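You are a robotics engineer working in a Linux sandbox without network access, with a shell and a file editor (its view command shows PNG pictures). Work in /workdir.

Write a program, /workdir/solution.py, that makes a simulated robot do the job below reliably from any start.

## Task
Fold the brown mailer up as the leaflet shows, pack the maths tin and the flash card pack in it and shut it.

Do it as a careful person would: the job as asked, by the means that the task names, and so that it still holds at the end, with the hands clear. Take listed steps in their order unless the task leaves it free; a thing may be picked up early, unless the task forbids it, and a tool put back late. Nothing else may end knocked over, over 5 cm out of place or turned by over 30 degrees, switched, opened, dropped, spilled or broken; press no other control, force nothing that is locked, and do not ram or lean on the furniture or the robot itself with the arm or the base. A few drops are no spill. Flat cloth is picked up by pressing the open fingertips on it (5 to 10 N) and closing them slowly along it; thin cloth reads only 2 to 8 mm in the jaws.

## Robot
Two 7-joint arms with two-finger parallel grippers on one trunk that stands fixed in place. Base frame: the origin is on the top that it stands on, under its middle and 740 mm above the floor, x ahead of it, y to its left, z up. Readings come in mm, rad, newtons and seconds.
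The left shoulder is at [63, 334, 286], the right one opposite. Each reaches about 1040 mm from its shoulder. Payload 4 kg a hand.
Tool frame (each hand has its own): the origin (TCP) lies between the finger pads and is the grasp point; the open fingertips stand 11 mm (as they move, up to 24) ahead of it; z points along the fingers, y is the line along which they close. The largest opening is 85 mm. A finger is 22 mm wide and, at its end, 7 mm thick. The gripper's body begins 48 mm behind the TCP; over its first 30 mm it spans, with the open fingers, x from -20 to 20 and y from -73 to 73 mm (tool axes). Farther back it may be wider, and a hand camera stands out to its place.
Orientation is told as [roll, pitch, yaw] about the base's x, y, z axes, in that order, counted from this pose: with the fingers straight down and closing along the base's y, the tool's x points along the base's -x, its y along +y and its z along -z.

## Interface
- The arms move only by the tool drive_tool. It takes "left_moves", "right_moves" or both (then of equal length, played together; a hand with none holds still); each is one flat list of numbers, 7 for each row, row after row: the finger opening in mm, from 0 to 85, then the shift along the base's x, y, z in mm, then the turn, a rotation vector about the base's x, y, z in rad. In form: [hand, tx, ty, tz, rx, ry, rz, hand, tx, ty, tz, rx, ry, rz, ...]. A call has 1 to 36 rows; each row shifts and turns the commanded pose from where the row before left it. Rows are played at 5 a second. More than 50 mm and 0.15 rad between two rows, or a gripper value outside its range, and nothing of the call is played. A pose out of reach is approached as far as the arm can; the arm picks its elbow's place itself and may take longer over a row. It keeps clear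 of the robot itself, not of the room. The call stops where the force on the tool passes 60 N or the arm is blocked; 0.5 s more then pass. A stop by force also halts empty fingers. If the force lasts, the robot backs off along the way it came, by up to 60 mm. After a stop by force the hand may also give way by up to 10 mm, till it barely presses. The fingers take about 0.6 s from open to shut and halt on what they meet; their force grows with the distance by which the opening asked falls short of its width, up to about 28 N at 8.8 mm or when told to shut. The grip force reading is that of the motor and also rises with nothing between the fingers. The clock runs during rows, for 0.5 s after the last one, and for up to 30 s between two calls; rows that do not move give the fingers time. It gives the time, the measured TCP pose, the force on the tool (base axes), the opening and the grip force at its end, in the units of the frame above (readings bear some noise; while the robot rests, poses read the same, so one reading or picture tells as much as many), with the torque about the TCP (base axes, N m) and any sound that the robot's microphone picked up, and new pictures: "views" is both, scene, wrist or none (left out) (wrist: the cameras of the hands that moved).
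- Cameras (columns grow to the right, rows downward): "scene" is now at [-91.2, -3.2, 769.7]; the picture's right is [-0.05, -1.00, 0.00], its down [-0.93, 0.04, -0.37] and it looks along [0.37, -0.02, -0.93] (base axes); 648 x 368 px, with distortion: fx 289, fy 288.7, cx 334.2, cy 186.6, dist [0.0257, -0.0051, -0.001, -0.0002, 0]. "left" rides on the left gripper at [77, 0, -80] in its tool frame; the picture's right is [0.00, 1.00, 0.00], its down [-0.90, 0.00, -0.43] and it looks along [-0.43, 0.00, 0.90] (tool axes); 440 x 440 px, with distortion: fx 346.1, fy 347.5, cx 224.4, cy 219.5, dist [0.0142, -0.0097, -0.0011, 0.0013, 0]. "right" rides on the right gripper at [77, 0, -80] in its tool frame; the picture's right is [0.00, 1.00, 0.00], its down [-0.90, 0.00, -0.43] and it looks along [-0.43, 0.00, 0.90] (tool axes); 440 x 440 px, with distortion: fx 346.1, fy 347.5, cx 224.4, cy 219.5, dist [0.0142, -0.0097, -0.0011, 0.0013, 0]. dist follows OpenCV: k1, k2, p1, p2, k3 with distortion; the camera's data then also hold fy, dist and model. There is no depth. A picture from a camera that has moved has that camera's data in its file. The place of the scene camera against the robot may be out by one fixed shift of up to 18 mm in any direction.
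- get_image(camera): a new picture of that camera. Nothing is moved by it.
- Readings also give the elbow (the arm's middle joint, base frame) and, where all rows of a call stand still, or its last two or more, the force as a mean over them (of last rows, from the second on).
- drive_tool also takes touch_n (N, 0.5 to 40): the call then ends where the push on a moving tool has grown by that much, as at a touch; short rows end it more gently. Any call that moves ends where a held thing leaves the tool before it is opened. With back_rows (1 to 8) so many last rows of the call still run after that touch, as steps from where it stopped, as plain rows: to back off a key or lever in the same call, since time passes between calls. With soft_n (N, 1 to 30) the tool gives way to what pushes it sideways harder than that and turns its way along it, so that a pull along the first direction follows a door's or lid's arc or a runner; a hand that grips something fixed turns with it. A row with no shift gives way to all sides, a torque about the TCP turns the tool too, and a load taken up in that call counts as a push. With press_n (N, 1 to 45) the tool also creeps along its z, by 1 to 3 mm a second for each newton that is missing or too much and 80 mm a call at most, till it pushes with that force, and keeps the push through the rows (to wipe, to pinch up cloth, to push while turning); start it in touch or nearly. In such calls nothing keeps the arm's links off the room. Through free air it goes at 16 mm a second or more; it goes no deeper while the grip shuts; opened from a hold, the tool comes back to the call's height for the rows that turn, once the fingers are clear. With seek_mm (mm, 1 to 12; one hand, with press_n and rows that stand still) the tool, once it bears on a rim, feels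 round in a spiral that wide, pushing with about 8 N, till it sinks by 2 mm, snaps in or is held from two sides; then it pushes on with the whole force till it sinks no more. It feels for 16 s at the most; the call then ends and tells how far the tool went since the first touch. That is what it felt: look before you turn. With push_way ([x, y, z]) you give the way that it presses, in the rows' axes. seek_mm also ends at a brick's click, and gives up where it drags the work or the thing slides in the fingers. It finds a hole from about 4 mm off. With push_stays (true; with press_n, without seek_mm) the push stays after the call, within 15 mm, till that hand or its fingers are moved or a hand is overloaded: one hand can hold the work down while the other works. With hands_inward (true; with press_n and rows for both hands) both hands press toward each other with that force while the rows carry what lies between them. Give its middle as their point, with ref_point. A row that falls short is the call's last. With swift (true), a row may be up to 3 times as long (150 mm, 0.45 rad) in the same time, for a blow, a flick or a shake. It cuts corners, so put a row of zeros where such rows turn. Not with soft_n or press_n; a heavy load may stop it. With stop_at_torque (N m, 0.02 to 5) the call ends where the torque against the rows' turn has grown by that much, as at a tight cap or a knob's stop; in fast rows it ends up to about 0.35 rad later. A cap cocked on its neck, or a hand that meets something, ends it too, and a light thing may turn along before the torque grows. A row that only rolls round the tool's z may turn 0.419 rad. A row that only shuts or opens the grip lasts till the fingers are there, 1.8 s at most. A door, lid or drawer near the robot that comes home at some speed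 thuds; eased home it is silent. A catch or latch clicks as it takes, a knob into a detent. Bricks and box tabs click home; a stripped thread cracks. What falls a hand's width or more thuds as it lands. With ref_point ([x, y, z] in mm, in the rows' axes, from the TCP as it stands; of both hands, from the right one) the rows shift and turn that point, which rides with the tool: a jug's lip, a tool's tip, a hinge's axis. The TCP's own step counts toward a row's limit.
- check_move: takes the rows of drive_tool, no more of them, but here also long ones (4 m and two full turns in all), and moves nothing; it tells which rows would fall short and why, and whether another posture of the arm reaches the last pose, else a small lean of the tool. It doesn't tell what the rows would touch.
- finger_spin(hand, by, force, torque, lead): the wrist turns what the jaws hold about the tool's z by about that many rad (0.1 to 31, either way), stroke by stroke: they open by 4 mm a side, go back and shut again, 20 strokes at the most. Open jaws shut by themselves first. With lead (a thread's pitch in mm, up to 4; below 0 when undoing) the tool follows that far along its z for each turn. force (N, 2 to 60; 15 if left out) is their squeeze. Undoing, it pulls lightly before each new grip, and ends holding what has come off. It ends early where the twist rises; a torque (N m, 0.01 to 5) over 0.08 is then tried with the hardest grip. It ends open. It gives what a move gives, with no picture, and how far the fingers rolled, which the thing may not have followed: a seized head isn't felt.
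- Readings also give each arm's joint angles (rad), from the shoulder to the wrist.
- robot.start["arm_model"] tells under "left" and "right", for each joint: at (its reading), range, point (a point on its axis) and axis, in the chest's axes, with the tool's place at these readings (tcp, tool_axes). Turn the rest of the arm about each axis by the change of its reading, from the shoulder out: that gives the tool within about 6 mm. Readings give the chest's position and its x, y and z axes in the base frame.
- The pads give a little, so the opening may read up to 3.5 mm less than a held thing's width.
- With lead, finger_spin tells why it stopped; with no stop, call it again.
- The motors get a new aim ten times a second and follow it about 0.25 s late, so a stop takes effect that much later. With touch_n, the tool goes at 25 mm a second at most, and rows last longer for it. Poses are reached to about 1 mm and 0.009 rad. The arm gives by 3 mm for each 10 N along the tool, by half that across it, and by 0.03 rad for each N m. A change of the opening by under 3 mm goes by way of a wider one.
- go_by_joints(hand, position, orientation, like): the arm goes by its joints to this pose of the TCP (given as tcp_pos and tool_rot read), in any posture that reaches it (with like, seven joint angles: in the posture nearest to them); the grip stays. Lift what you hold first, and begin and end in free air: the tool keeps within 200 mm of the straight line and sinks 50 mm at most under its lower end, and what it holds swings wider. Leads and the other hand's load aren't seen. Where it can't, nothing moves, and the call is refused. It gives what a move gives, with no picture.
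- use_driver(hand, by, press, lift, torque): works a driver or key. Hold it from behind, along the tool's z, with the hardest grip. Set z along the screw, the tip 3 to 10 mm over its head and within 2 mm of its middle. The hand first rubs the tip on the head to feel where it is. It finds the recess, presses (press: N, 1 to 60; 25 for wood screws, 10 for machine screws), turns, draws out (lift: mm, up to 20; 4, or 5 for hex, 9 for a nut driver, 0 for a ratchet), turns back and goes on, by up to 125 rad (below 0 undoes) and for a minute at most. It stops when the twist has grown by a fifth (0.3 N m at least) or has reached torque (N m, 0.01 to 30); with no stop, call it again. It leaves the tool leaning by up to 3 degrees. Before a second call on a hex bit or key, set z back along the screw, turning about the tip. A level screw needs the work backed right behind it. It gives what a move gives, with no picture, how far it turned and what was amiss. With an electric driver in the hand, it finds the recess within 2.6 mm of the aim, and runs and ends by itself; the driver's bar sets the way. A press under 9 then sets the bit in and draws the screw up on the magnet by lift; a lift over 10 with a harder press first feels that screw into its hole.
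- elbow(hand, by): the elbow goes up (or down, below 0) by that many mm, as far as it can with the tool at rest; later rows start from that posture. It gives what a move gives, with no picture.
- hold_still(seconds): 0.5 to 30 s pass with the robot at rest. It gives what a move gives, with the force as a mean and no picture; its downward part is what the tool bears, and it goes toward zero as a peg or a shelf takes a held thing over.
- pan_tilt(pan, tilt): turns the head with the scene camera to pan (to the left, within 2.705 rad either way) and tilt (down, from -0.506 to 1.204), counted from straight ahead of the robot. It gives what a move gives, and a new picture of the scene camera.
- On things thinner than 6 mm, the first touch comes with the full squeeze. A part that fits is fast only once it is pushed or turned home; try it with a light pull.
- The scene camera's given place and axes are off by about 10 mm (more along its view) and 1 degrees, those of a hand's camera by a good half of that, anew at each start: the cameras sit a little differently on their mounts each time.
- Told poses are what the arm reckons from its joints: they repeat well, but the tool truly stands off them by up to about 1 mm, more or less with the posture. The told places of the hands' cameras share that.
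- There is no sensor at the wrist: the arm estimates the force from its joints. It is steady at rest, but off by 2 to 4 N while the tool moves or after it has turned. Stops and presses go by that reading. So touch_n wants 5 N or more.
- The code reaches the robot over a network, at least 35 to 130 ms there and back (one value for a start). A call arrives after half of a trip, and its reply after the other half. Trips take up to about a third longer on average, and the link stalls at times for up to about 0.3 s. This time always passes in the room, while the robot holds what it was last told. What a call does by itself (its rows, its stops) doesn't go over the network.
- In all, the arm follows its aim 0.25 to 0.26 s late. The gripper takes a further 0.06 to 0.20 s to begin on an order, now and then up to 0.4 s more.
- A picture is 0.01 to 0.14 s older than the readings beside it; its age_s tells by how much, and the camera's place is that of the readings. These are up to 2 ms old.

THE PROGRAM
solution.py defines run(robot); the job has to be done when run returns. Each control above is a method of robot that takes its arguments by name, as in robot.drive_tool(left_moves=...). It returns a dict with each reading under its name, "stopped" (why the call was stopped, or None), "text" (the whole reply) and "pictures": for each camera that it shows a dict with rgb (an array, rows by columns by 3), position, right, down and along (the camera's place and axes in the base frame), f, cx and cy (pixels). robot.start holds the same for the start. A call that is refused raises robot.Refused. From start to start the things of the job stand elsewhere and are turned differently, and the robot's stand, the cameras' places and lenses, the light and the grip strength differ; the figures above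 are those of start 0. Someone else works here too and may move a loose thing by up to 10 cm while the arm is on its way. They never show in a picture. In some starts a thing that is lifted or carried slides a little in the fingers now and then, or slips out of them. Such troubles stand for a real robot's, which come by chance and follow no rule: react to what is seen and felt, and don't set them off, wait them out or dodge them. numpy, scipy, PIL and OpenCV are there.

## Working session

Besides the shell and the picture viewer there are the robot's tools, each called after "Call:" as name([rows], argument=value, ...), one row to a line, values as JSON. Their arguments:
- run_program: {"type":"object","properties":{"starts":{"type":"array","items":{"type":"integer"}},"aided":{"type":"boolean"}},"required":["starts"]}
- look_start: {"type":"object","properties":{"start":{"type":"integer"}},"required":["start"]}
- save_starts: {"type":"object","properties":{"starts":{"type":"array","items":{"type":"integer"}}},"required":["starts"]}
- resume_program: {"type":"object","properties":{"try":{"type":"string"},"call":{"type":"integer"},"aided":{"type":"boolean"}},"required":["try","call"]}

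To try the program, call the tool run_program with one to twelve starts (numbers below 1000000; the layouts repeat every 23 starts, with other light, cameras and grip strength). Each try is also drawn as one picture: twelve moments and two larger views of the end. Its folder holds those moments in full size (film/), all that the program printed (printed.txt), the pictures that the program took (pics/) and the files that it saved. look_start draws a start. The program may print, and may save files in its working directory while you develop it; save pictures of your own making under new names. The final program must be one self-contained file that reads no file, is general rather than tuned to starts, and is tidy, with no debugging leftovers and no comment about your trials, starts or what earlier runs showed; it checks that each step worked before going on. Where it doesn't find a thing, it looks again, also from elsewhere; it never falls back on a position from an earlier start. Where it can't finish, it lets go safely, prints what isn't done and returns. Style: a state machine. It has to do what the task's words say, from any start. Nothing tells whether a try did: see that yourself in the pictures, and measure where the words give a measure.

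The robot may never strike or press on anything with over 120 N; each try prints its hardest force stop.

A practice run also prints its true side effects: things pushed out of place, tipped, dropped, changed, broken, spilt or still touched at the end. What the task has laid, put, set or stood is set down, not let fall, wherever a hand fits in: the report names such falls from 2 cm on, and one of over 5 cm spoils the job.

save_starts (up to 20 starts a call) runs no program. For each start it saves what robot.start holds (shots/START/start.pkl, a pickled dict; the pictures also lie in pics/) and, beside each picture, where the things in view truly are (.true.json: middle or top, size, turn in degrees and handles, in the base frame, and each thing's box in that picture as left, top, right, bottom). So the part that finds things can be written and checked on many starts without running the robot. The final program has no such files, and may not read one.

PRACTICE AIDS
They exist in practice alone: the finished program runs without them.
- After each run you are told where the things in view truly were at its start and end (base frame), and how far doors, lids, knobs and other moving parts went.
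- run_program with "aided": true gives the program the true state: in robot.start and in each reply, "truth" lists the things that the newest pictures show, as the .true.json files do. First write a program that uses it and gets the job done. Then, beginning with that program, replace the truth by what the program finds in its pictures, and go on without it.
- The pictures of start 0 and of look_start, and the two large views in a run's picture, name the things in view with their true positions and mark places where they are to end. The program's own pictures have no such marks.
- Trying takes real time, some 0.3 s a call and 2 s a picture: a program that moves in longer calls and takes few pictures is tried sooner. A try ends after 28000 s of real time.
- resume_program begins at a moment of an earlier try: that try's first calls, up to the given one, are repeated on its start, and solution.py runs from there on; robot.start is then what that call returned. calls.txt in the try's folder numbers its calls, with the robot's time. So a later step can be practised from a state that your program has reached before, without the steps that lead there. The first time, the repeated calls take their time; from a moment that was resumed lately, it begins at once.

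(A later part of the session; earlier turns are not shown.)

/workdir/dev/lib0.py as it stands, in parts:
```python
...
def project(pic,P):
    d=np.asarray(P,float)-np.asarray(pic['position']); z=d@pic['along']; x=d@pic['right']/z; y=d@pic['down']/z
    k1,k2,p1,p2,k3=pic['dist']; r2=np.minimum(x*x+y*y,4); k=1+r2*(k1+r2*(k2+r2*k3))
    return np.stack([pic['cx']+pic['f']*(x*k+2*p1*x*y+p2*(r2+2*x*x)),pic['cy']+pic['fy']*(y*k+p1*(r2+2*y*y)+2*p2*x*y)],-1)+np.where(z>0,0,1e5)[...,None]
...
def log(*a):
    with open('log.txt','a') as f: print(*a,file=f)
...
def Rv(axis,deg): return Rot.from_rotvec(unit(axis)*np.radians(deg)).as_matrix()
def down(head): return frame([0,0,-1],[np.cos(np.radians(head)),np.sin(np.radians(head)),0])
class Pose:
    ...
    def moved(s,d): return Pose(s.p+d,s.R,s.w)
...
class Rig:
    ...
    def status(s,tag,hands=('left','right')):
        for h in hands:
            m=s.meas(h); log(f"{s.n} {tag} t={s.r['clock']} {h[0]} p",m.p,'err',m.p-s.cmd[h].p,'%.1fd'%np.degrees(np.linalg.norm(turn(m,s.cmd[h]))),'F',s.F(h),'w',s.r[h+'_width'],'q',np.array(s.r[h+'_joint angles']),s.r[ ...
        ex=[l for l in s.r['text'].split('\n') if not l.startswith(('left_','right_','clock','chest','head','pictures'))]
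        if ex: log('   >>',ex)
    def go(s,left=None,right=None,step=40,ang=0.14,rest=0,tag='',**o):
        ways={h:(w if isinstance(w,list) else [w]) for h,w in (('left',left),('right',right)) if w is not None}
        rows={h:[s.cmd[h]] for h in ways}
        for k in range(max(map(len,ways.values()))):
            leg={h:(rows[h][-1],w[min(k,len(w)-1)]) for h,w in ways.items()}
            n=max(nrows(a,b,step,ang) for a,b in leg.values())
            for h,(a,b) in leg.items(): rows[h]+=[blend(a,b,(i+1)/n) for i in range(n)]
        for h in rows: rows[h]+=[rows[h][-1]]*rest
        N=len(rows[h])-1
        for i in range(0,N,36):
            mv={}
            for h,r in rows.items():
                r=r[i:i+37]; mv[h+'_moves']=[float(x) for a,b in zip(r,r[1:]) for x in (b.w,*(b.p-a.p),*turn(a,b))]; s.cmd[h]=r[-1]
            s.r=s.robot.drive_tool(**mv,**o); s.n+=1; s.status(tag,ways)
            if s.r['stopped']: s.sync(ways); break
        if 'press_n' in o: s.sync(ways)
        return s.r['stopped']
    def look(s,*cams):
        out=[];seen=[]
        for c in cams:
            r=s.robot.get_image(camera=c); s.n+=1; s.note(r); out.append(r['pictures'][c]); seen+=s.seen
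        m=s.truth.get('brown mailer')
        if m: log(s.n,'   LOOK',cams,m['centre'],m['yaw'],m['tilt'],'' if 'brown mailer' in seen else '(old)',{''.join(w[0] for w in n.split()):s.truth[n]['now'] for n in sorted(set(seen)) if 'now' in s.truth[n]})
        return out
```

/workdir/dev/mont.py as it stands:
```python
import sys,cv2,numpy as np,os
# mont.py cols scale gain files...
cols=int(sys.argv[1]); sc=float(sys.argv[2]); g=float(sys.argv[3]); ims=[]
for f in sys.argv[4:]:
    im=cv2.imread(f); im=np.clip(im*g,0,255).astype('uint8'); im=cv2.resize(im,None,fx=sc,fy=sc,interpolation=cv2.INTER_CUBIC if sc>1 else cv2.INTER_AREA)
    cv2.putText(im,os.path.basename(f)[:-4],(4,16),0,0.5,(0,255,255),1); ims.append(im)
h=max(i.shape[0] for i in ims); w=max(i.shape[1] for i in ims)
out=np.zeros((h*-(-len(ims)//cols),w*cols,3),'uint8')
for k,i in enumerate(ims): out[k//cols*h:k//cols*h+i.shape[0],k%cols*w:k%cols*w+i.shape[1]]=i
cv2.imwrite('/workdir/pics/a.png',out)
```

```bash
cd /workdir; cd $(ls -d runs/*|tail -1); ls . pics; cat log.txt;python3 /workdir/dev/mont.py 3 1.4 1.4 $(ls pics/*right.png | tail -n 5)
```

```text
.:
calls.txt
film
film.png
log.txt
pics
printed.txt
solution.py

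pics:
000_left.json
000_left.png
000_right.json
000_right.png
000_scene.json
000_scene.png
003_right.json
003_right.png
004_scene.json
004_scene.png
006_right.json
006_right.png
008_right.json
008_right.png
011_right.json
011_right.png
014_right.json
014_right.png
040_scene.json
040_scene.png
042_scene.json
042_scene.png
1  t=5.4 l p [400.  249.8 299.5] err [ 0.  -0.2 -0.5] 0.2d F [ 3.5 -1.   2.7] w 85.2 q [-0.2  0.1 -0.5  1.7  0.1  1.3 -0.3] 
1  t=5.4 r p [259.1 -19.7 330.5] err [-0.9  0.3  0.5] 0.2d F [0.9 8.2 5.6] w 85.2 q [ 0.4  0.2 -0.7  1.6  0.1  1.4 -1.1] 
   >> ["left joints allow a turn about the tool's z of: [4.538, -2.793]", "right joints allow a turn about the tool's z of: [1.92, -5.236]"]
3    LOOK ('right', 'scene') [196.0, -13.0, 2.0] 78.0 0  {'bw': 0.0, 'fw': 0.0, 'lbe': 0.0, 'lfe': -0.0, 'liw': 0.0, 'low': 0.0, 'lwt': 0.0, 'rbe': 0.0, 'rfe': -0.0, 'riw': 0.0, 'row': 0.0, 'rwt': 0.0}
4  t=7.6 r p [198.5 -20.2 130.7] err [-1.5 -0.2  0.7] 0.3d F [0.4 7.2 5.9] w 85.2 q [ 0.7  0.4 -0.6  2.1  0.3  0.7 -1.7] 
   >> ["right joints allow a turn about the tool's z of: [2.618, -5.76]"]
5    LOOK ('right',) [196.0, -13.0, 2.0] 78.0 0  {'bw': 0.0, 'fw': 0.0, 'lbe': 0.0, 'lfe': -0.0, 'liw': 0.0, 'low': 0.0, 'lwt': 0.0, 'l': -0.0, 'rbe': 0.0, 'rfe': -0.0, 'row': 0.0, 'rwt': 0.0}
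6  t=9.3 r p [239.1 120.4 129.4] err [-0.9  0.4 -0.6] 0.3d F [1.4 7.7 4.8] w 85.2 q [ 0.8  0.7 -0.6  1.6  0.4  1.  -1.6] 
   >> ["right joints allow a turn about the tool's z of: [2.443, -5.236]"]
7    LOOK ('right',) [196.0, -13.0, 2.0] 78.0 0  {'bw': 0.0, 'fw': 0.0, 'lbe': 0.0, 'lfe': -0.0, 'low': 0.0, 'l': -0.0, 'rbe': 0.0, 'rfe': -0.0, 'riw': 0.0, 'rlw': 0.0, 'row': 0.0, 'rwt': 0.0}
8  t=11.0 r p [119.  129.4 130.3] err [-1.  -0.6  0.3] 0.2d F [0.5 7.3 3.6] w 85.2 q [ 1.   0.7 -0.8  1.7  0.6  1.  -1.2] 
   >> ["right joints allow a turn about the tool's z of: [2.793, -4.887]"]
9    LOOK ('right',) [196.0, -13.0, 2.0] 78.0 0  {'bw': 0.0, 'fw': 0.0, 'lbe': 0.0, 'llw': 0.0, 'l': -0.0, 'rbe': 0.0, 'rfe': -0.0, 'riw': 0.0, 'rlw': 0.0, 'row': 0.0, 'rwt': 0.0, 'tf': -0.0}
10  t=12.8 r p [249.7 -20.  100.2] err [-0.3  0.   0.2] 0.4d F [0.8 8.7 5.5] w 85.2 q [ 0.6  0.5 -0.6  2.1  0.5  0.7 -1.5] 
   >> ["right joints allow a turn about the tool's z of: [2.967, -5.411]"]
11  t=15.1 r p [129.2  -0.2  40.2] err [-0.8 -0.2  0.2] 0.2d F [1.9 5.  9.2] w 85.2 q [ 0.3  1.3 -0.9  1.7  0.1  1.1 -1. ] 
   >> ["right joints allow a turn about the tool's z of: [3.316, -5.061]"]
12    LOOK ('right',) [196.0, -13.0, 2.0] 78.0 0  {'bw': 0.0, 'fw': 0.0, 'lbe': 0.0, 'lfe': -0.0, 'llw': 0.0, 'low': 0.0, 'lwt': 0.0, 'l': -0.0, 'rbe': 0.0, 'rlw': 0.0, 'row': 0.0, 'rwt': 0.0}
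13  t=17.4 r p [ 320.2 -200.4   61. ] err [ 0.2 -0.4  1. ] 0.3d F [0.8 9.  5.9] w 0.0 q [ 0.   0.5 -0.5  2.3  0.6  0.4 -1.1] 
   >> ["right joints allow a turn about the tool's z of: [3.84, -4.887]"]
14  t=18.8 r p [ 319.4 -200.    32.5] err [-0.6  0.   0.5] 0.1d F [1.3 7.5 5. ] w 0.0 q [ 0.2  0.6 -0.4  2.4  0.7  0.3 -1.2] 
   >> ["right joints allow a turn about the tool's z of: [3.84, -4.887]"]
15 table t=20.1 r p [ 319.8 -200.    28.1] err [-0.2  0.   0.1] 0.2d F [0.3 6.9 4.6] w 0.0 q [ 0.2  0.6 -0.4  2.4  0.7  0.3 -1.2] 
   >> ["right joints allow a turn about the tool's z of: [3.84, -4.887]"]
16 table t=21.5 r p [ 319.9 -200.3   25.9] err [-0.1 -0.3 -0.1] 0.2d F [0.7 7.2 4.2] w 0.0 q [ 0.2  0.6 -0.4  2.4  0.7  0.3 -1.2] 
   >> ["right joints allow a turn about the tool's z of: [3.84, -4.887]"]
17 table t=22.9 r p [ 319.6 -199.9   25. ] err [-0.4  0.1  0. ] 0.1d F [1.3 8.  5.7] w 0.0 q [ 0.2  0.6 -0.4  2.4  0.8  0.3 -1.2] 
   >> ["right joints allow a turn about the tool's z of: [3.84, -4.887]"]
18 table t=24.3 r p [ 319.9 -200.1   23.9] err [-0.1 -0.1 -0.1] 0.1d F [2.1 8.3 6.7] w 0.0 q [ 0.2  0.6 -0.4  2.4  0.8  0.3 -1.2] 
   >> ["right joints allow a turn about the tool's z of: [3.84, -4.887]"]
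19 table t=25.7 r p [ 320.2 -200.1   23.8] err [ 0.2 -0.1  0.8] 0.1d F [1.6 8.2 8.8] w 0.0 q [ 0.2  0.6 -0.4  2.4  0.8  0.3 -1.2] 
   >> ["right joints allow a turn about the tool's z of: [3.84, -4.887]"]
20 table t=27.1 r p [ 320.2 -200.1   23.8] err [ 0.2 -0.1  1.8] 0.1d F [ 0.9  7.8 12.4] w 0.0 q [ 0.2  0.6 -0.4  2.4  0.8  0.3 -1.2] 
   >> ["right joints allow a turn about the tool's z of: [3.84, -4.887]"]
21 table t=28.5 r p [ 320.2 -200.1   23.8] err [ 0.2 -0.1  2.8] 0.1d F [ 0.8  7.7 12.5] w 0.0 q [ 0.2  0.6 -0.4  2.4  0.8  0.3 -1.2] 
   >> ["right joints allow a turn about the tool's z of: [3.84, -4.887]"]
22 table t=29.9 r p [ 320.2 -200.    23.8] err [0.2 0.  3.8] 0.1d F [ 0.5  8.1 15.3] w 0.0 q [ 0.2  0.6 -0.4  2.4  0.8  0.3 -1.2] 
   >> ["right joints allow a turn about the tool's z of: [3.84, -4.887]"]
23 table t=31.3 r p [ 320.2 -200.    23.8] err [0.2 0.  2.8] 0.1d F [ 0.4  8.1 15.3] w 0.0 q [ 0.2  0.6 -0.4  2.4  0.8  0.3 -1.2] 
   >> ["right joints allow a turn about the tool's z of: [3.84, -4.887]"]
24 table t=32.7 r p [ 320.2 -200.    23.8] err [0.2 0.  1.8] 0.1d F [ 0.4  8.5 12.4] w 0.0 q [ 0.2  0.6 -0.4  2.4  0.8  0.3 -1.2] 
   >> ["right joints allow a turn about the tool's z of: [3.84, -4.887]"]
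25 table t=34.1 r p [ 320.2 -200.    23.9] err [ 0.2  0.  -0.1] 0.1d F [1.6 8.3 6.5] w 0.0 q [ 0.2  0.6 -0.4  2.4  0.8  0.3 -1.2] 
   >> ["right joints allow a turn about the tool's z of: [3.84, -4.887]"]
26 table t=35.5 r p [ 319.9 -200.    26.4] err [-0.1  0.   0.4] 0.1d F [0.9 8.2 4.2] w 0.0 q [ 0.2  0.6 -0.4  2.4  0.8  0.3 -1.2] 
   >> ["right joints allow a turn about the tool's z of: [3.84, -4.887]"]
27  t=38.1 r p [195.2 -12.8  40.4] err [-0.8  0.2  0.4] 0.1d F [1.3 6.8 5.5] w 0.0 q [ 0.8  0.6 -0.4  2.2  0.6  0.5 -1.7] 
   >> ["right joints allow a turn about the tool's z of: [2.967, -5.585]"]
28 touch t=40.4 r p [195.9 -13.   26.9] err [-0.1  0.   6.9] 0.2d F [-2.2  0.5  1.6] w 0.0 q [ 0.9  0.7 -0.4  2.2  0.6  0.4 -1.8] stopped in row 9 (right hand): the force on the tool changed by as much as was asked; the commanded pose now lies on the row's line, as far along as the tool got
   >> ["right joints allow a turn about the tool's z of: [2.967, -5.585]", "stopped in row 9 (right hand): the force on the tool changed by as much as was asked; the commanded pose now lies on the row's line, as far along as the tool got"]
29 still t=41.8 r p [196.  -12.8  26.9] err [0.1 0.2 0. ] 0.1d F [-1.8  0.9  0.2] w 0.0 q [ 0.9  0.7 -0.4  2.2  0.6  0.4 -1.8] 
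   >> ["right joints allow a turn about the tool's z of: [2.967, -5.585]"]
30 still t=43.2 r p [196.  -12.8  26.9] err [0.1 0.2 0. ] 0.1d F [-1.6  1.1  0. ] w 0.0 q [ 0.9  0.7 -0.4  2.2  0.6  0.4 -1.8] 
   >> ["right joints allow a turn about the tool's z of: [2.967, -5.585]"]
31 drag t=46.0 r p [254.8 -12.5  26.9] err [-1.1  0.5  0. ] 0.0d F [-6.1  0.   9.7] w 0.0 q [ 0.7  0.7 -0.4  2.1  0.6  0.5 -1.6] 
   >> ["right joints allow a turn about the tool's z of: [3.142, -5.236]"]
32    LOOK ('scene',) [225.0, -12.0, 2.0] 78.0 0  {'bw': -0.0, 'fw': 0.1, 'lbe': 0.0, 'lfe': 0.0, 'liw': 0.0, 'low': 0.0, 'lwt': 0.0, 'rbe': 0.0, 'rfe': 0.0, 'riw': 0.0, 'row': 0.0, 'rwt': 0.0}
33 drag t=48.8 r p [256.7  46.2  26.7] err [ 1.9 -1.3 -0.2] 0.2d F [-0.2 -2.3  8.5] w 0.0 q [ 0.8  0.8 -0.4  1.9  0.5  0.6 -1.6] 
   >> ["right joints allow a turn about the tool's z of: [2.967, -5.236]"]
34    LOOK ('scene',) [227.0, 17.0, 2.0] 80.0 0  {'bw': -0.0, 'fw': 0.1, 'lbe': 0.0, 'lfe': 0.0, 'low': 0.1, 'lwt': 0.0, 'l': -0.0, 'rbe': 0.0, 'rfe': 0.0, 'riw': 0.0, 'row': 0.0, 'rwt': 0.0}
35  t=50.1 r p [255.1  47.  124.3] err [-1.6  0.8 -2.4] 0.3d F [-0.6  0.9  0.2] w 0.0 q [ 0.7  0.6 -0.6  1.8  0.4  0.8 -1.5] 
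   >> ["right joints allow a turn about the tool's z of: [2.793, -5.236]"]
```

View /workdir/pics/a.png

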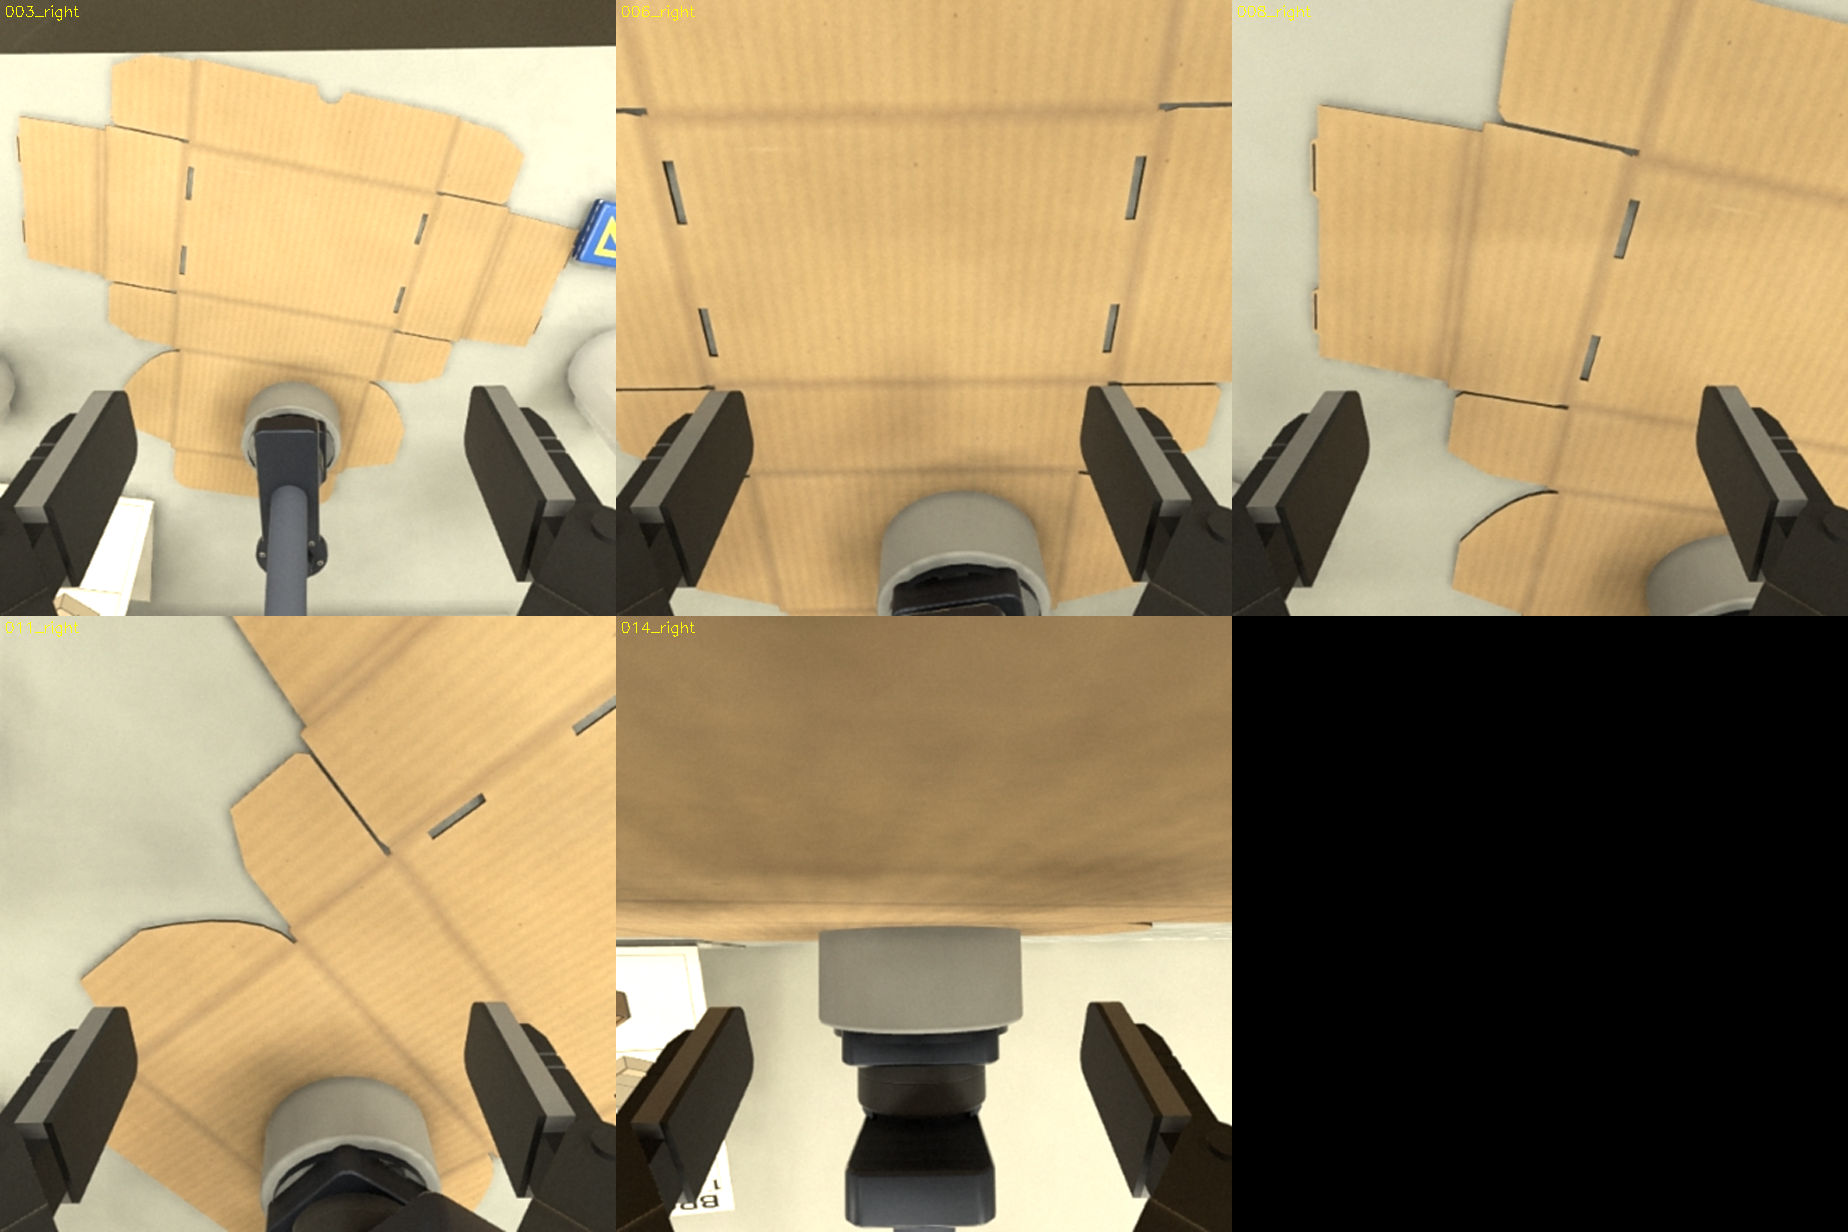

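```bash
cd /workdir/dev; sed -i "s/('left_','right_','clock'/('left','right','stopped','clock'/; s/s.r\['stopped'\] or '')/(s.r['stopped'] or '')[:110])/" lib0.py; cat > rect.py <<'EOF'
from lib0 import *
import json
def load(f):
    p=json.load(open(f+'.json')); p={k:(np.array(v) if isinstance(v,list) else v) for k,v in p.items()}; p['rgb']=cv2.imread(f+'.png')[:,:,::-1].copy(); return p
if __name__=='__main__':
    k=3.; U,V=np.meshgrid(np.arange(140,-335,-1/k),np.arange(255,-20,-1/k),indexing='ij'); a=np.radians(-12)
    P=np.stack([196+U*np.cos(a)-V*np.sin(a),-13+U*np.sin(a)+V*np.cos(a),0*U+3],-1); ims=[]
    for n in ('003','011'):
        p=load(f'/workdir/runs/005_start4/pics/{n}_right'); uv=project(p,P).astype('f4')
        im=cv2.remap(p['rgb'],uv[...,0],uv[...,1],2)[:,:,::-1].copy(); o=im.copy()
        for u in range(-320,140,20): cv2.line(o,(0,int((140-u)*k)),(900,int((140-u)*k)),(255,0,0)); cv2.putText(im,str(u),(0,int((140-u)*k)),0,.4,(0,0,0))
        for v in range(0,255,20): cv2.line(o,(int((255-v)*k),0),(int((255-v)*k),1500),(255,0,0)); cv2.putText(im,str(v),(int((255-v)*k),10),0,.4,(0,0,255))
        ims.append(cv2.addWeighted(im,.8,o,.2,0))
    cv2.imwrite('/workdir/pics/a.png',np.hstack(ims))
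EOF
python3 rect.py
```

```text
(no output)
```

View /workdir/pics/a.png

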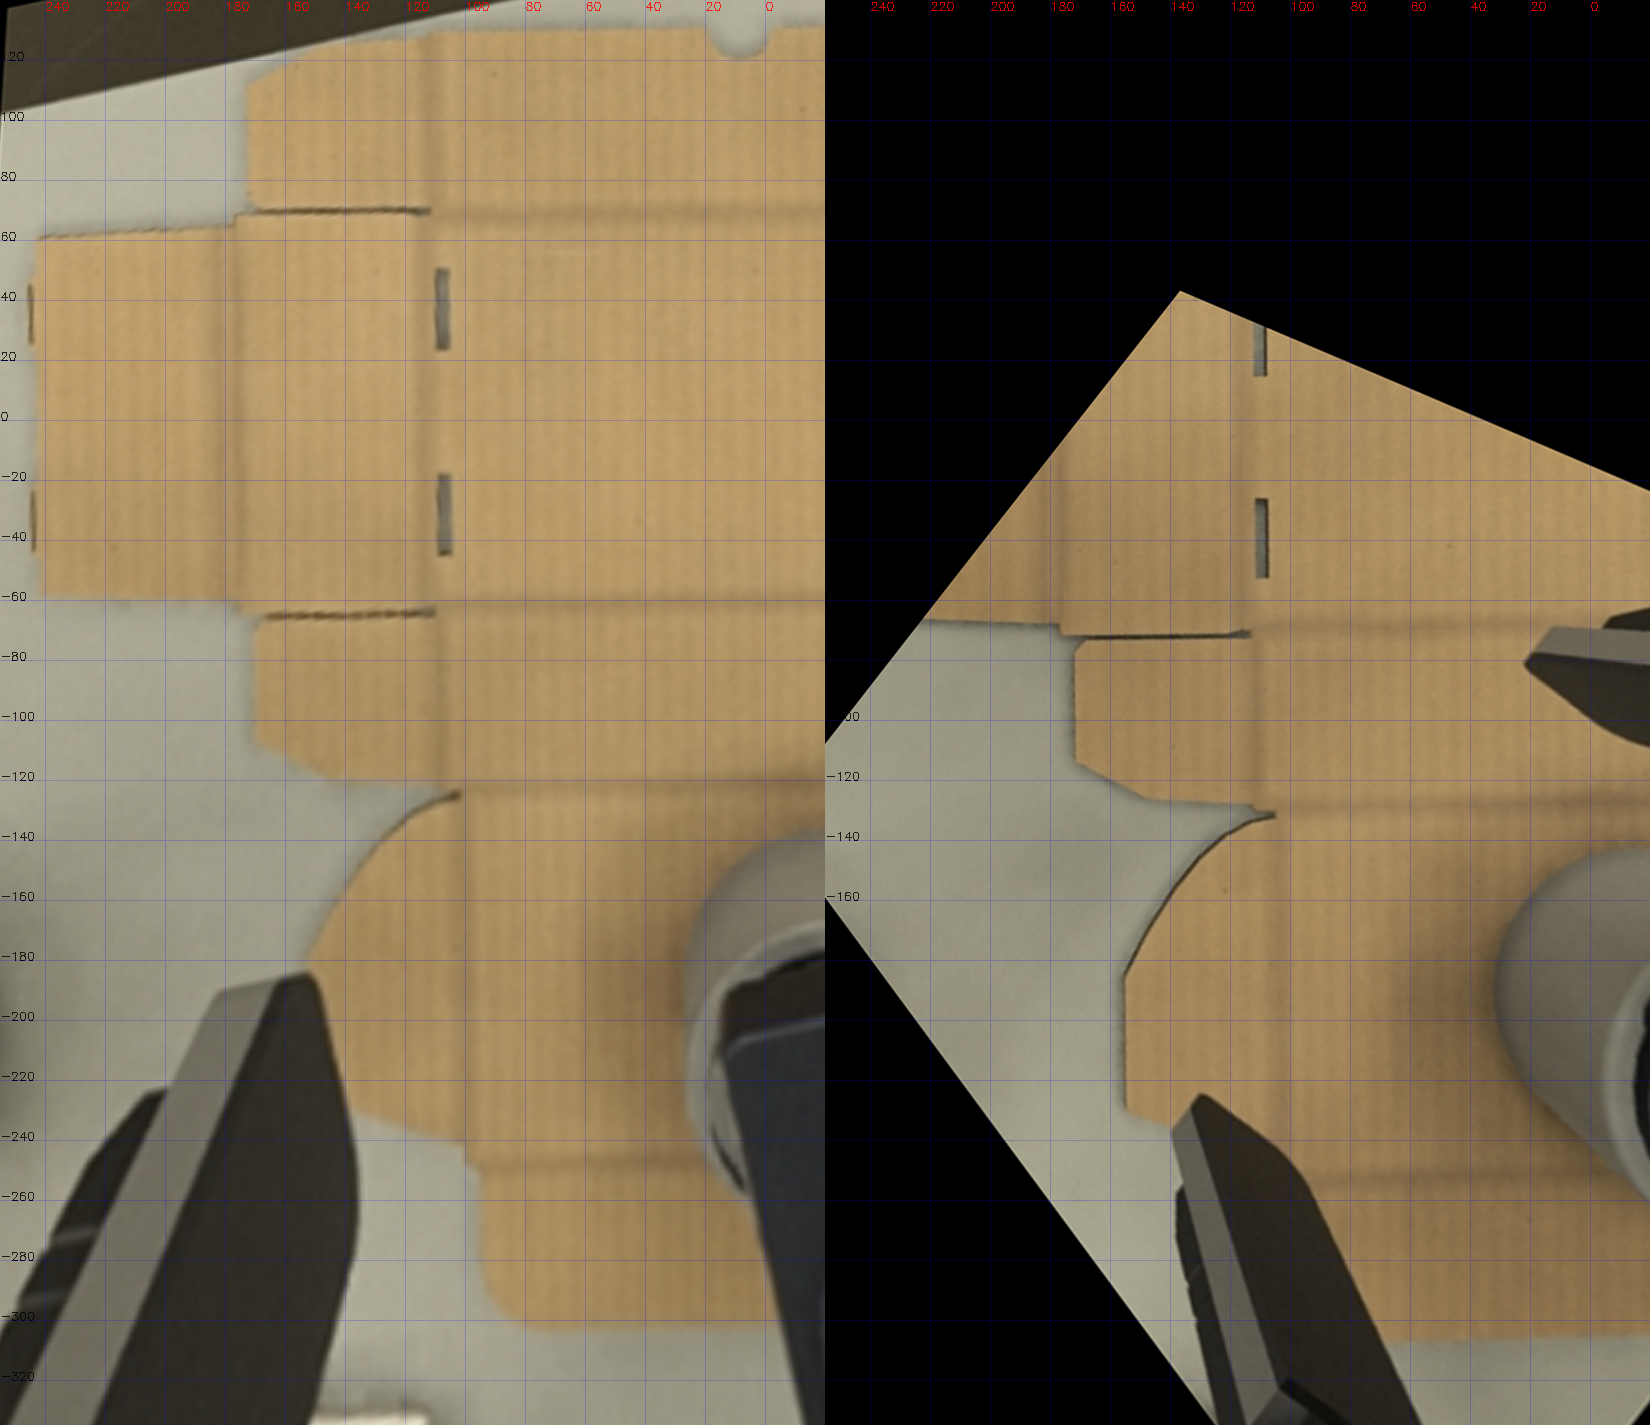

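```bash
cd /workdir; cat >> dev/lib0.py <<'EOF'
def reach(w): return 23.8+57.15*(np.sqrt(1-(w/114.3-0.11)**2)-0.994)
class Box:
    def __init__(s,x,y,yaw): s.o=np.array([x,y,0.]); s.yaw=yaw; s.R=Rv([0,0,1],yaw)
    def pt(s,p): return s.o+s.R@np.array(p,float)
    def tip(s,p,R,w,off=(0,0,0)):
        R=s.R@R; return Pose(s.pt(p)-R@(np.array(off,float)+[0,0,reach(w)]),R,w)
def lean(head,toward,deg):
    t=np.radians(toward); return Rv([-np.sin(t),np.cos(t),0],deg)@down(head)
EOF
cat dev/lib0.py > solution.py; cat >> solution.py <<'EOF'
def run(robot):
    g=Rig(robot); B=Box(196,-13,-12)
    g.go(left=[Pose([400,250,300],down(-90),85),Pose([400,250,300],down(-120),85)],right=[Pose([400,-200,300],down(90),85),Pose([320,-240,60],down(0),85)])
    for w in (85,70,50,30,15):
        g.go(right=Pose([320,-240,35],down(0),w),rest=3); g.go(right=Pose([320,-240,reach(w)-3],down(0),w),step=6,rest=2,tag='w%d %.1f'%(w,reach(w)))
    g.go(right=Pose([380,-100,100],down(0),60))
    H=lambda z:B.tip([-50,0,z],lean(180,180,0),60)
    g.go(left=[H(100),H(10)]); g.go(left=H(-3),step=4,rest=2)
    R=lean(0,0,8)
    def arc(a,r): a=np.radians(a); return B.tip([66.5+r*np.cos(a),0,1.5+r*np.sin(a)],down(0),60,(-11,0,0))
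    g.go(right=[arc(0,75).moved([0,0,40]),arc(0,75).moved([0,0,5])]); g.go(right=arc(0,72).moved([0,0,-1]),rest=2)
    g.go(right=arc(0,61).moved([0,0,-1]),step=2,rest=2,tag='push'); g.status('',['left'])
    g.go(right=[arc(a,61) for a in (3,6,10,15,20)],step=2,rest=2,tag='lift'); g.look('right','scene')
    g.go(right=[arc(a,60) for a in (25,30,40,45)],step=3,rest=2,tag='lift'); g.look('right')
    g.go(right=arc(30,90),step=10); g.look('right','scene')
    for u in (120,100,80,60,40,20):
        p=B.tip([u,0,70],down(0),60); d=p.p-g.cmd['right'].p
        log(u,robot.check_move(right_moves=[60,*d,0,0,0])['text'])
EOF
cat > dev/last.sh <<'EOF'
cd /workdir; cd $(ls -d runs/*|sort -V|tail -1); pwd; cat log.txt | cut -c1-${W:-260}
EOF
chmod +x dev/last.sh
```

```text
(no output)
```

Call:
run_program(starts=[4], aided=true)

```text
start 4: the program ran to its end; ended at 42 s after 31 calls; force stops 0; side effects: kit box is still touched; picture: runs/006_start4/film.png
truly, at the start (base frame, mm): brown mailer middle [196.0, -13.0, 2.0], turned 78.0 degrees; maths tin middle [194.0, -336.0, 9.0], turned -101.0 degrees; brown mailer inside top [192.0, -12.0, 3.0], turned 78.0 degrees; flash card pack middle [193.0, 400.0, 9.0], turned -164.0 degrees; brown mailer left front ear middle [263.0, -165.0, 2.0], turned to -0.0 degrees (shut 90.0, open 0.0); brown mailer right front ear middle [319.0, 99.0, 2.0], turned to -0.0 degrees (shut 90.0, open 0.0); brown mailer right inner wall middle [240.0, 192.0, 2.0], turned to 0.0 degrees (shut 90.0, open 0.0); brown mailer front wall middle [292.0, -33.0, 2.0], turned to 0.0 degrees (shut 90.0, open 0.0); brown mailer right wall top middle [232.0, 158.0, 2.0], turned to 0.0 degrees (shut 90.0, open 0.0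); brown mailer right outer wall middle [225.0, 124.0, 2.0], turned to 0.0 degrees (shut 90.0, open 0.0)
truly, at the end (base frame, mm): brown mailer middle [196.0, -13.0, 2.0], turned 78.0 degrees; maths tin middle [194.0, -336.0, 9.0], turned -101.0 degrees; brown mailer inside top [192.0, -12.0, 3.0], turned 78.0 degrees; flash card pack middle [193.0, 400.0, 9.0], turned -164.0 degrees; brown mailer back wall middle [100.0, 7.0, 2.0], turned to 0.0 degrees (shut 90.0, open 0.0); brown mailer front wall middle [292.0, -33.0, 2.0], turned to -0.0 degrees (shut 90.0, open 0.0); brown mailer left back ear middle [73.0, -125.0, 2.0], turned to 0.0 degrees (shut 90.0, open 0.0); brown mailer right back ear middle [129.0, 139.0, 2.0], turned to 0.0 degrees (shut 90.0, open 0.0); brown mailer lid middle [6.0, 27.0, 2.0], turned to -0.0 degrees (shut 90.0, open 0.0); brown mailer left outer wall middle [167.0, -150.0, 2.0], turned to 0.0 degrees (shut 90.0, open 0.0); brown mailer right outer wall middle [225.0, 124.0, 2.0], turned to 0.0 degrees (shut 90.0, open 0.0); brown mailer right front ear middle [319.0, 99.0, 2.0], turned to 0.0 degrees (shut 90.0, open 0.0); brown mailer left front ear middle [263.0, -165.0, 2.0], turned to -0.0 degrees (shut 90.0, open 0.0); brown mailer left wall top middle [160.0, -184.0, 2.0], turned to -0.0 degrees (shut 90.0, open 0.0); brown mailer right wall top middle [232.0, 158.0, 2.0], turned to -0.0 degrees (shut 90.0, open 0.0); brown mailer left lid wing middle [-21.0, -90.0, 2.0], turned to -0.0 degrees (shut 90.0, open 0.0)
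truly, parts that move: brown mailer left front ear turns from 90 (shut) to 0 (open) degrees: -0 at the start, -0 to -0 on the way, -0 at the end; brown mailer right front ear turns from 90 (shut) to 0 (open) degrees: -0 at the start, -0 to -0 on the way, 0 at the end; brown mailer right inner wall turns from 90 (shut) to 0 (open) degrees: 0 at the start, 0 to 0 on the way, 0 at the end; brown mailer front wall turns from 90 (shut) to 0 (open) degrees: 0 at the start, 0 to 0.2 on the way, -0 at the end; brown mailer right wall top turns from 90 (shut) to 0 (open) degrees: 0 at the start, 0 to 0 on the way, -0 at the end; brown mailer right outer wall turns from 90 (shut) to 0 (open) degrees: 0 at the start, 0 to 0 on the way, 0 at the end; brown mailer left inner wall turns from 90 (shut) to 0 (open) degrees: 0 at the start, 0 to 0 on the way, 0 at the end; brown mailer left wall top turns from 90 (shut) to 0 (open) degrees: 0 at the start, 0 to 0 on the way, -0 at the end
```

```bash
. /workdir/dev/last.sh; python3 /workdir/dev/mont.py 3 1 1.3 $(ls pics/*.png | tail -n +4)
```

```text
/workdir/runs/006_start4
1  t=5.4 l p [400.2 249.9 299.8] err [ 0.2 -0.1 -0.2] 0.2d F [ 2.2 -0.8  2.2] w 85.2 q [-0.4  0.2 -0.8  1.7  0.1  1.3  1.7] 
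1  t=5.4 r p [ 319.  -239.9   60.3] err [-1.   0.1  0.3] 0.2d F [0.7 8.6 6.5] w 85.2 q [ 0.2  0.4 -0.2  2.4  0.3  0.3 -0.6] 
2  t=6.9 r p [ 319.1 -239.7   34.8] err [-0.9  0.3 -0.2] 0.2d F [0.3 8.  5.1] w 85.2 q [ 0.2  0.5 -0.1  2.4  0.3  0.2 -0.6] 
3 w85 11.2 t=8.9 r p [ 319.4 -239.7   10.7] err [-0.6  0.3  2.5] 0.1d F [ 0.   8.3 12.9] w 85.6 q [ 0.3  0.6 -0.1  2.4  0.3  0.1 -0.7] 
4  t=10.3 r p [ 319.4 -239.4   34.8] err [-0.6  0.6 -0.2] 0.2d F [0.5 8.5 5.9] w 70.0 q [ 0.2  0.5 -0.1  2.4  0.3  0.2 -0.6] 
5 w70 16.4 t=12.1 r p [ 319.6 -239.5   16.1] err [-0.4  0.5  2.7] 0.2d F [ 1.6  6.7 12.3] w 70.8 q [ 0.3  0.6 -0.1  2.4  0.3  0.1 -0.7] 
6  t=13.4 r p [ 318.9 -239.4   34.9] err [-1.1  0.6 -0.1] 0.2d F [0.8 8.1 6.3] w 50.0 q [ 0.2  0.5 -0.1  2.4  0.3  0.2 -0.6] 
7 w50 21.0 t=15.0 r p [ 318.9 -239.3   20.8] err [-1.1  0.7  2.8] 0.2d F [-0.1  7.2 15.6] w 50.8 q [ 0.3  0.6 -0.1  2.4  0.3  0.2 -0.7] 
8  t=16.4 r p [ 319.  -239.9   35. ] err [-1.   0.1  0. ] 0.1d F [-0.1  8.4  4.9] w 29.6 q [ 0.2  0.5 -0.2  2.4  0.4  0.2 -0.7] 
9 w30 23.5 t=18.0 r p [ 319.6 -239.3   23.5] err [-0.4  0.7  3. ] 0.1d F [ 0.8  8.8 17.2] w 29.6 q [ 0.2  0.6 -0.1  2.4  0.4  0.2 -0.7] 
10  t=19.4 r p [ 318.7 -239.8   34.9] err [-1.3  0.2 -0.1] 0.1d F [1.2 6.5 3.5] w 15.2 q [ 0.2  0.5 -0.2  2.4  0.4  0.2 -0.7] 
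11 w15 24.1 t=21.0 r p [ 319.4 -239.6   24.2] err [-0.6  0.4  3.1] 0.1d F [-0.3  7.3 15.8] w 15.2 q [ 0.2  0.6 -0.1  2.4  0.4  0.2 -0.7] 
12  t=22.7 r p [378.6 -98.7 100.2] err [-1.4  1.3  0.2] 0.3d F [1.4 7.4 5.5] w 60.4 q [ 0.4  0.5 -0.3  2.   0.2  0.7 -0.8] 
13  t=26.3 l p [146.4  -2.5  27.8] err [-0.7  0.1 -1.2] 0.2d F [ 0.5 -2.2 -0.1] w 60.4 q [ 0.8  0.7 -0.7  2.2  0.9  0.5  1.1] 
14  t=28.1 l p [146.7  -3.6  21.2] err [-0.4 -1.   5.2] 0.2d F [ 2.   1.6 15.7] w 62.0 q [ 0.9  0.7 -0.6  2.2  0.9  0.5  1.1] 
15  t=29.5 r p [343.9 -44.6  25.6] err [-1.3  0.1  0.1] 0.2d F [0.5 9.3 5.7] w 60.4 q [ 0.7  0.7 -0.1  2.   0.2  0.5 -1.2] 
16  t=30.7 r p [341.5 -43.5  19.5] err [-0.7  0.6  0. ] 0.1d F [1.3 7.5 6.4] w 60.4 q [ 0.7  0.7 -0.1  2.   0.2  0.5 -1.2] 
17 push t=32.9 r p [333.1 -41.6  19.8] err [1.6 0.2 0.3] 0.2d F [4.7 6.9 4.8] w 60.4 q [ 0.7  0.7 -0.1  2.   0.2  0.4 -1.2] 
17  t=32.9 l p [146.7  -3.4  21.2] err [-0.4 -0.8  5.2] 0.1d F [ 1.8  0.9 16.9] w 62.0 q [ 0.9  0.7 -0.6  2.2  0.9  0.5  1.1] 
18 lift t=36.7 r p [327.3 -41.1  41.6] err [-0.6 -0.1  0.2] 0.1d F [0.3 6.9 3.1] w 60.4 q [ 0.7  0.6 -0.1  2.   0.2  0.5 -1.2] 
20    LOOK ('right', 'scene') [196.0, -13.0, 2.0] 78.0 0  {'bw': 0.0, 'fw': -0.0, 'lbe': 0.0, 'lfe': -0.0, 'llw': -0.0, 'low': 0.0, 'lwt': -0.0, 'l': -0.0, 'rbe': 0.0, 'rfe': 0.0, 'rlw': 0.0, 'row': 0.0, 'rwt': -0.0}
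21 lift t=39.9 r p [312.5 -38.   62.5] err [-0.8 -0.1 -0.4] 0.1d F [0.7 8.4 4.2] w 60.4 q [ 0.8  0.6 -0.1  2.   0.2  0.5 -1.2] 
22    LOOK ('right',) [196.0, -13.0, 2.0] 78.0 0  {'bw': 0.0, 'fw': -0.0, 'lbe': 0.0, 'lfe': -0.0, 'llw': -0.0, 'low': 0.0, 'lwt': -0.0, 'l': -0.0, 'rbe': 0.0, 'rfe': 0.0, 'row': 0.0, 'rwt': -0.0}
23  t=41.4 r p [347.3 -44.9  64.5] err [-0.7  0.4 -1. ] 0.2d F [-0.2  9.1  4.6] w 60.4 q [ 0.7  0.6 -0.2  2.   0.2  0.6 -1.2] 
25    LOOK ('right', 'scene') [196.0, -13.0, 2.0] 78.0 0  {'bw': 0.0, 'fw': -0.0, 'lbe': 0.0, 'lfe': -0.0, 'llw': -0.0, 'low': 0.0, 'lwt': -0.0, 'l': -0.0, 'rbe': 0.0, 'rfe': 0.0, 'row': 0.0, 'rwt': -0.0}
120 every row is in reach
100 every row is in reach
80 every row is in reach
60 every row is in reach
40 right hand would fall short: row 1 (row 1: the arm would meet the other arm; short by 16.0 mm and 0.0 rad; no clear posture reaches the last pose from here; it does with the tool turned by [0.262, -0.052, 0.0] rad about the base axes)
20 right hand would fall short: row 1 (row 1: the arm would meet the other arm; short by 36.0 mm and 0.0 rad; no clear posture reaches the last pose from here; it does with the tool turned by [-0.14, 0.227, 0.0] rad about the base axes)
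```

View /workdir/pics/a.png

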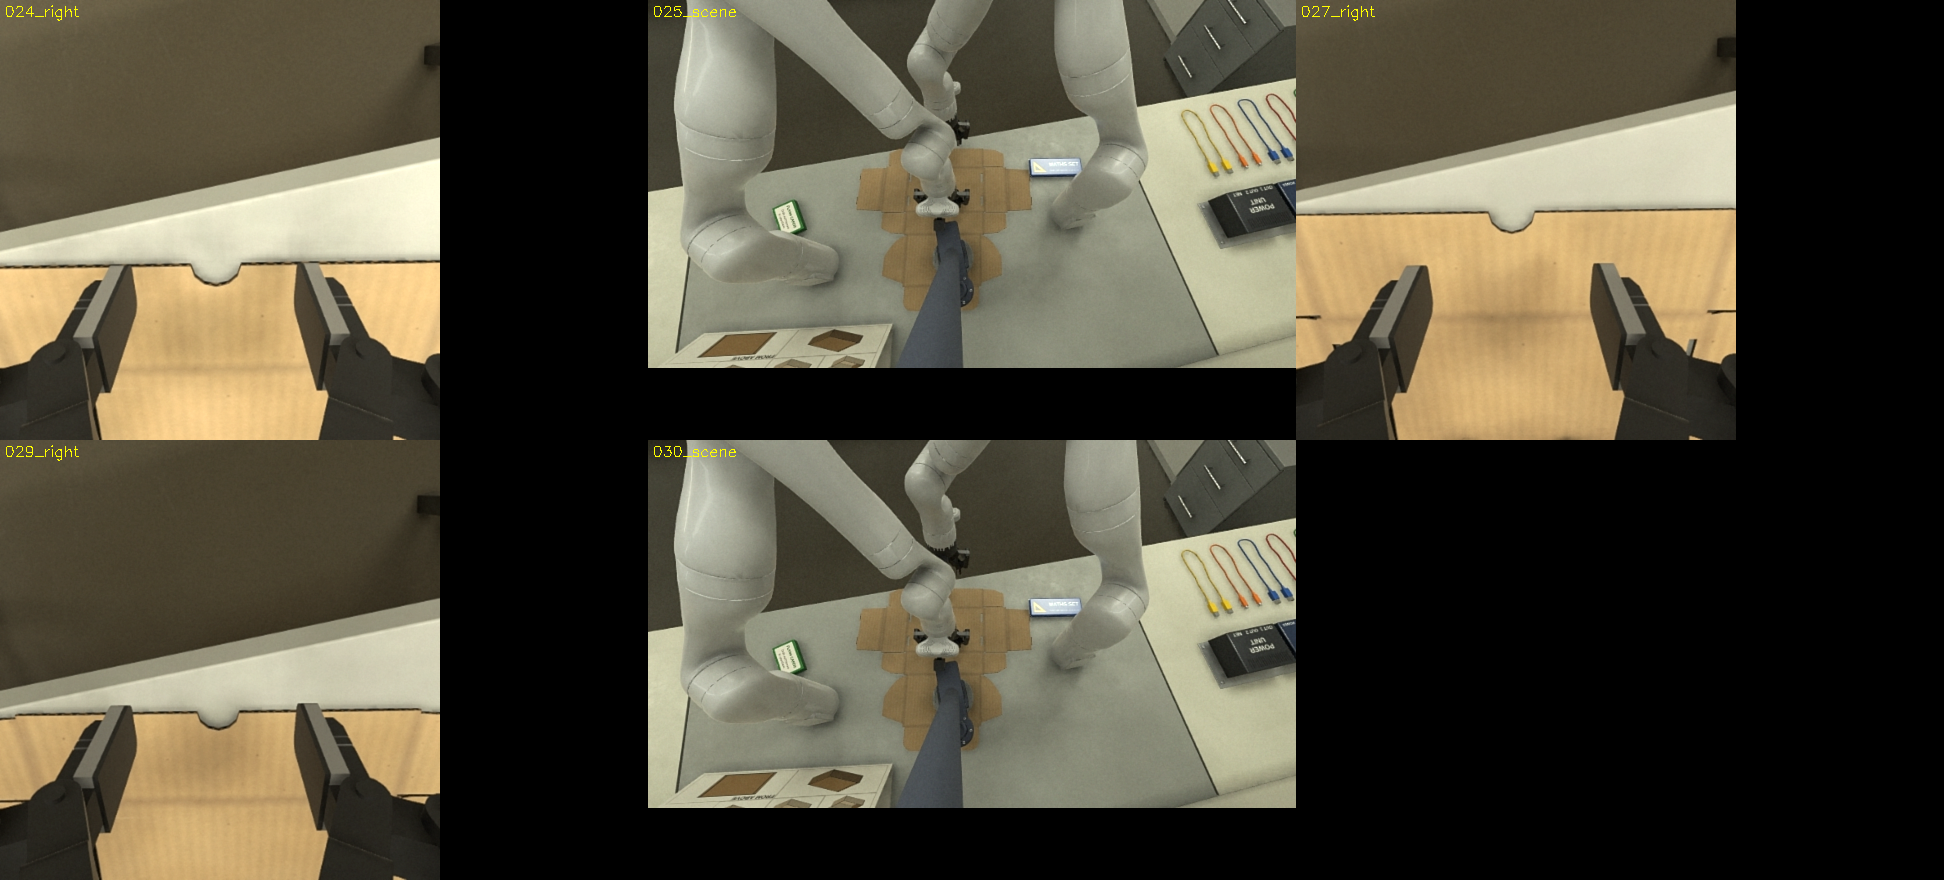

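```bash
cd /workdir; sed -i "s/s.n+=1; s.status(tag,ways)/s.n+=1\n            if tag or s.r['stopped'] or 'short' in s.r['text'] or 'sound' in s.r['text']: s.status(tag,ways)/" dev/lib0.py; sed -i "s/for n in sorted(set(seen)) if 'now' in s.truth\[n\]/for n in sorted(set(seen)) if abs(s.truth[n].get('now',0))>.25/" dev/lib0.py
cat dev/lib0.py > solution.py; cat >> solution.py <<'EOF'
def run(robot):
    g=Rig(robot); B=Box(196,-13,-12)
    g.go(left=[Pose([400,250,300],down(-90),85),Pose([400,250,300],down(-120),85)],right=[Pose([400,-200,300],down(90),85),Pose([380,-100,100],down(0),85)])
    H=lambda z:B.tip([-60,-25,z],lean(180,180,0),30)
    g.go(left=[H(100),H(10)]); g.go(left=H(-4),step=4,rest=2,tag='hold')
    for name,head,tilt,w,off,z0,r in (('x',0,0,0,(-11,0,0),0,58),('xt',0,10,0,(-11,0,0),3,58),('back',90,0,0,(0,-7,0),0,60),('backt',90,-10,0,(0,-7,0),0,60),('pad',90,4,85,(0,42.5,0),.5,61),('pad',90,4,85,(0,42.5,0),.5,59),('pad15',90,15,85,(0,42.5,0),1.5,60),('pad30',90,30,85,(0,42.5,0),1.5,60)):
        R=lean(head,0,tilt)
        def arc(a,r): a=np.radians(a); return B.tip([66.5+r*np.cos(a),-25,z0+r*np.sin(a)],R,w,off)
        g.go(right=[arc(0,72).moved([0,0,30]),arc(0,72).moved([0,0,5])]); g.go(right=arc(0,68),step=3,rest=2,tag=name)
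        g.go(right=arc(0,r),step=2,rest=2,tag='push')
        g.go(right=[arc(a,r) for a in (3,6,10)],step=2,rest=2,tag='lift'); g.look('right')
        g.go(right=[arc(10,75),arc(10,75).moved([0,0,20])],step=10); g.look('right')
        g.go(right=[B.tip([115,-25,30],down(head),0),B.tip([115,-25,3],down(head),0),B.tip([115,-25,3],down(head),0),B.tip([115,-25,30],down(head),0)],step=8)
EOF
```

```text
(no output)
```

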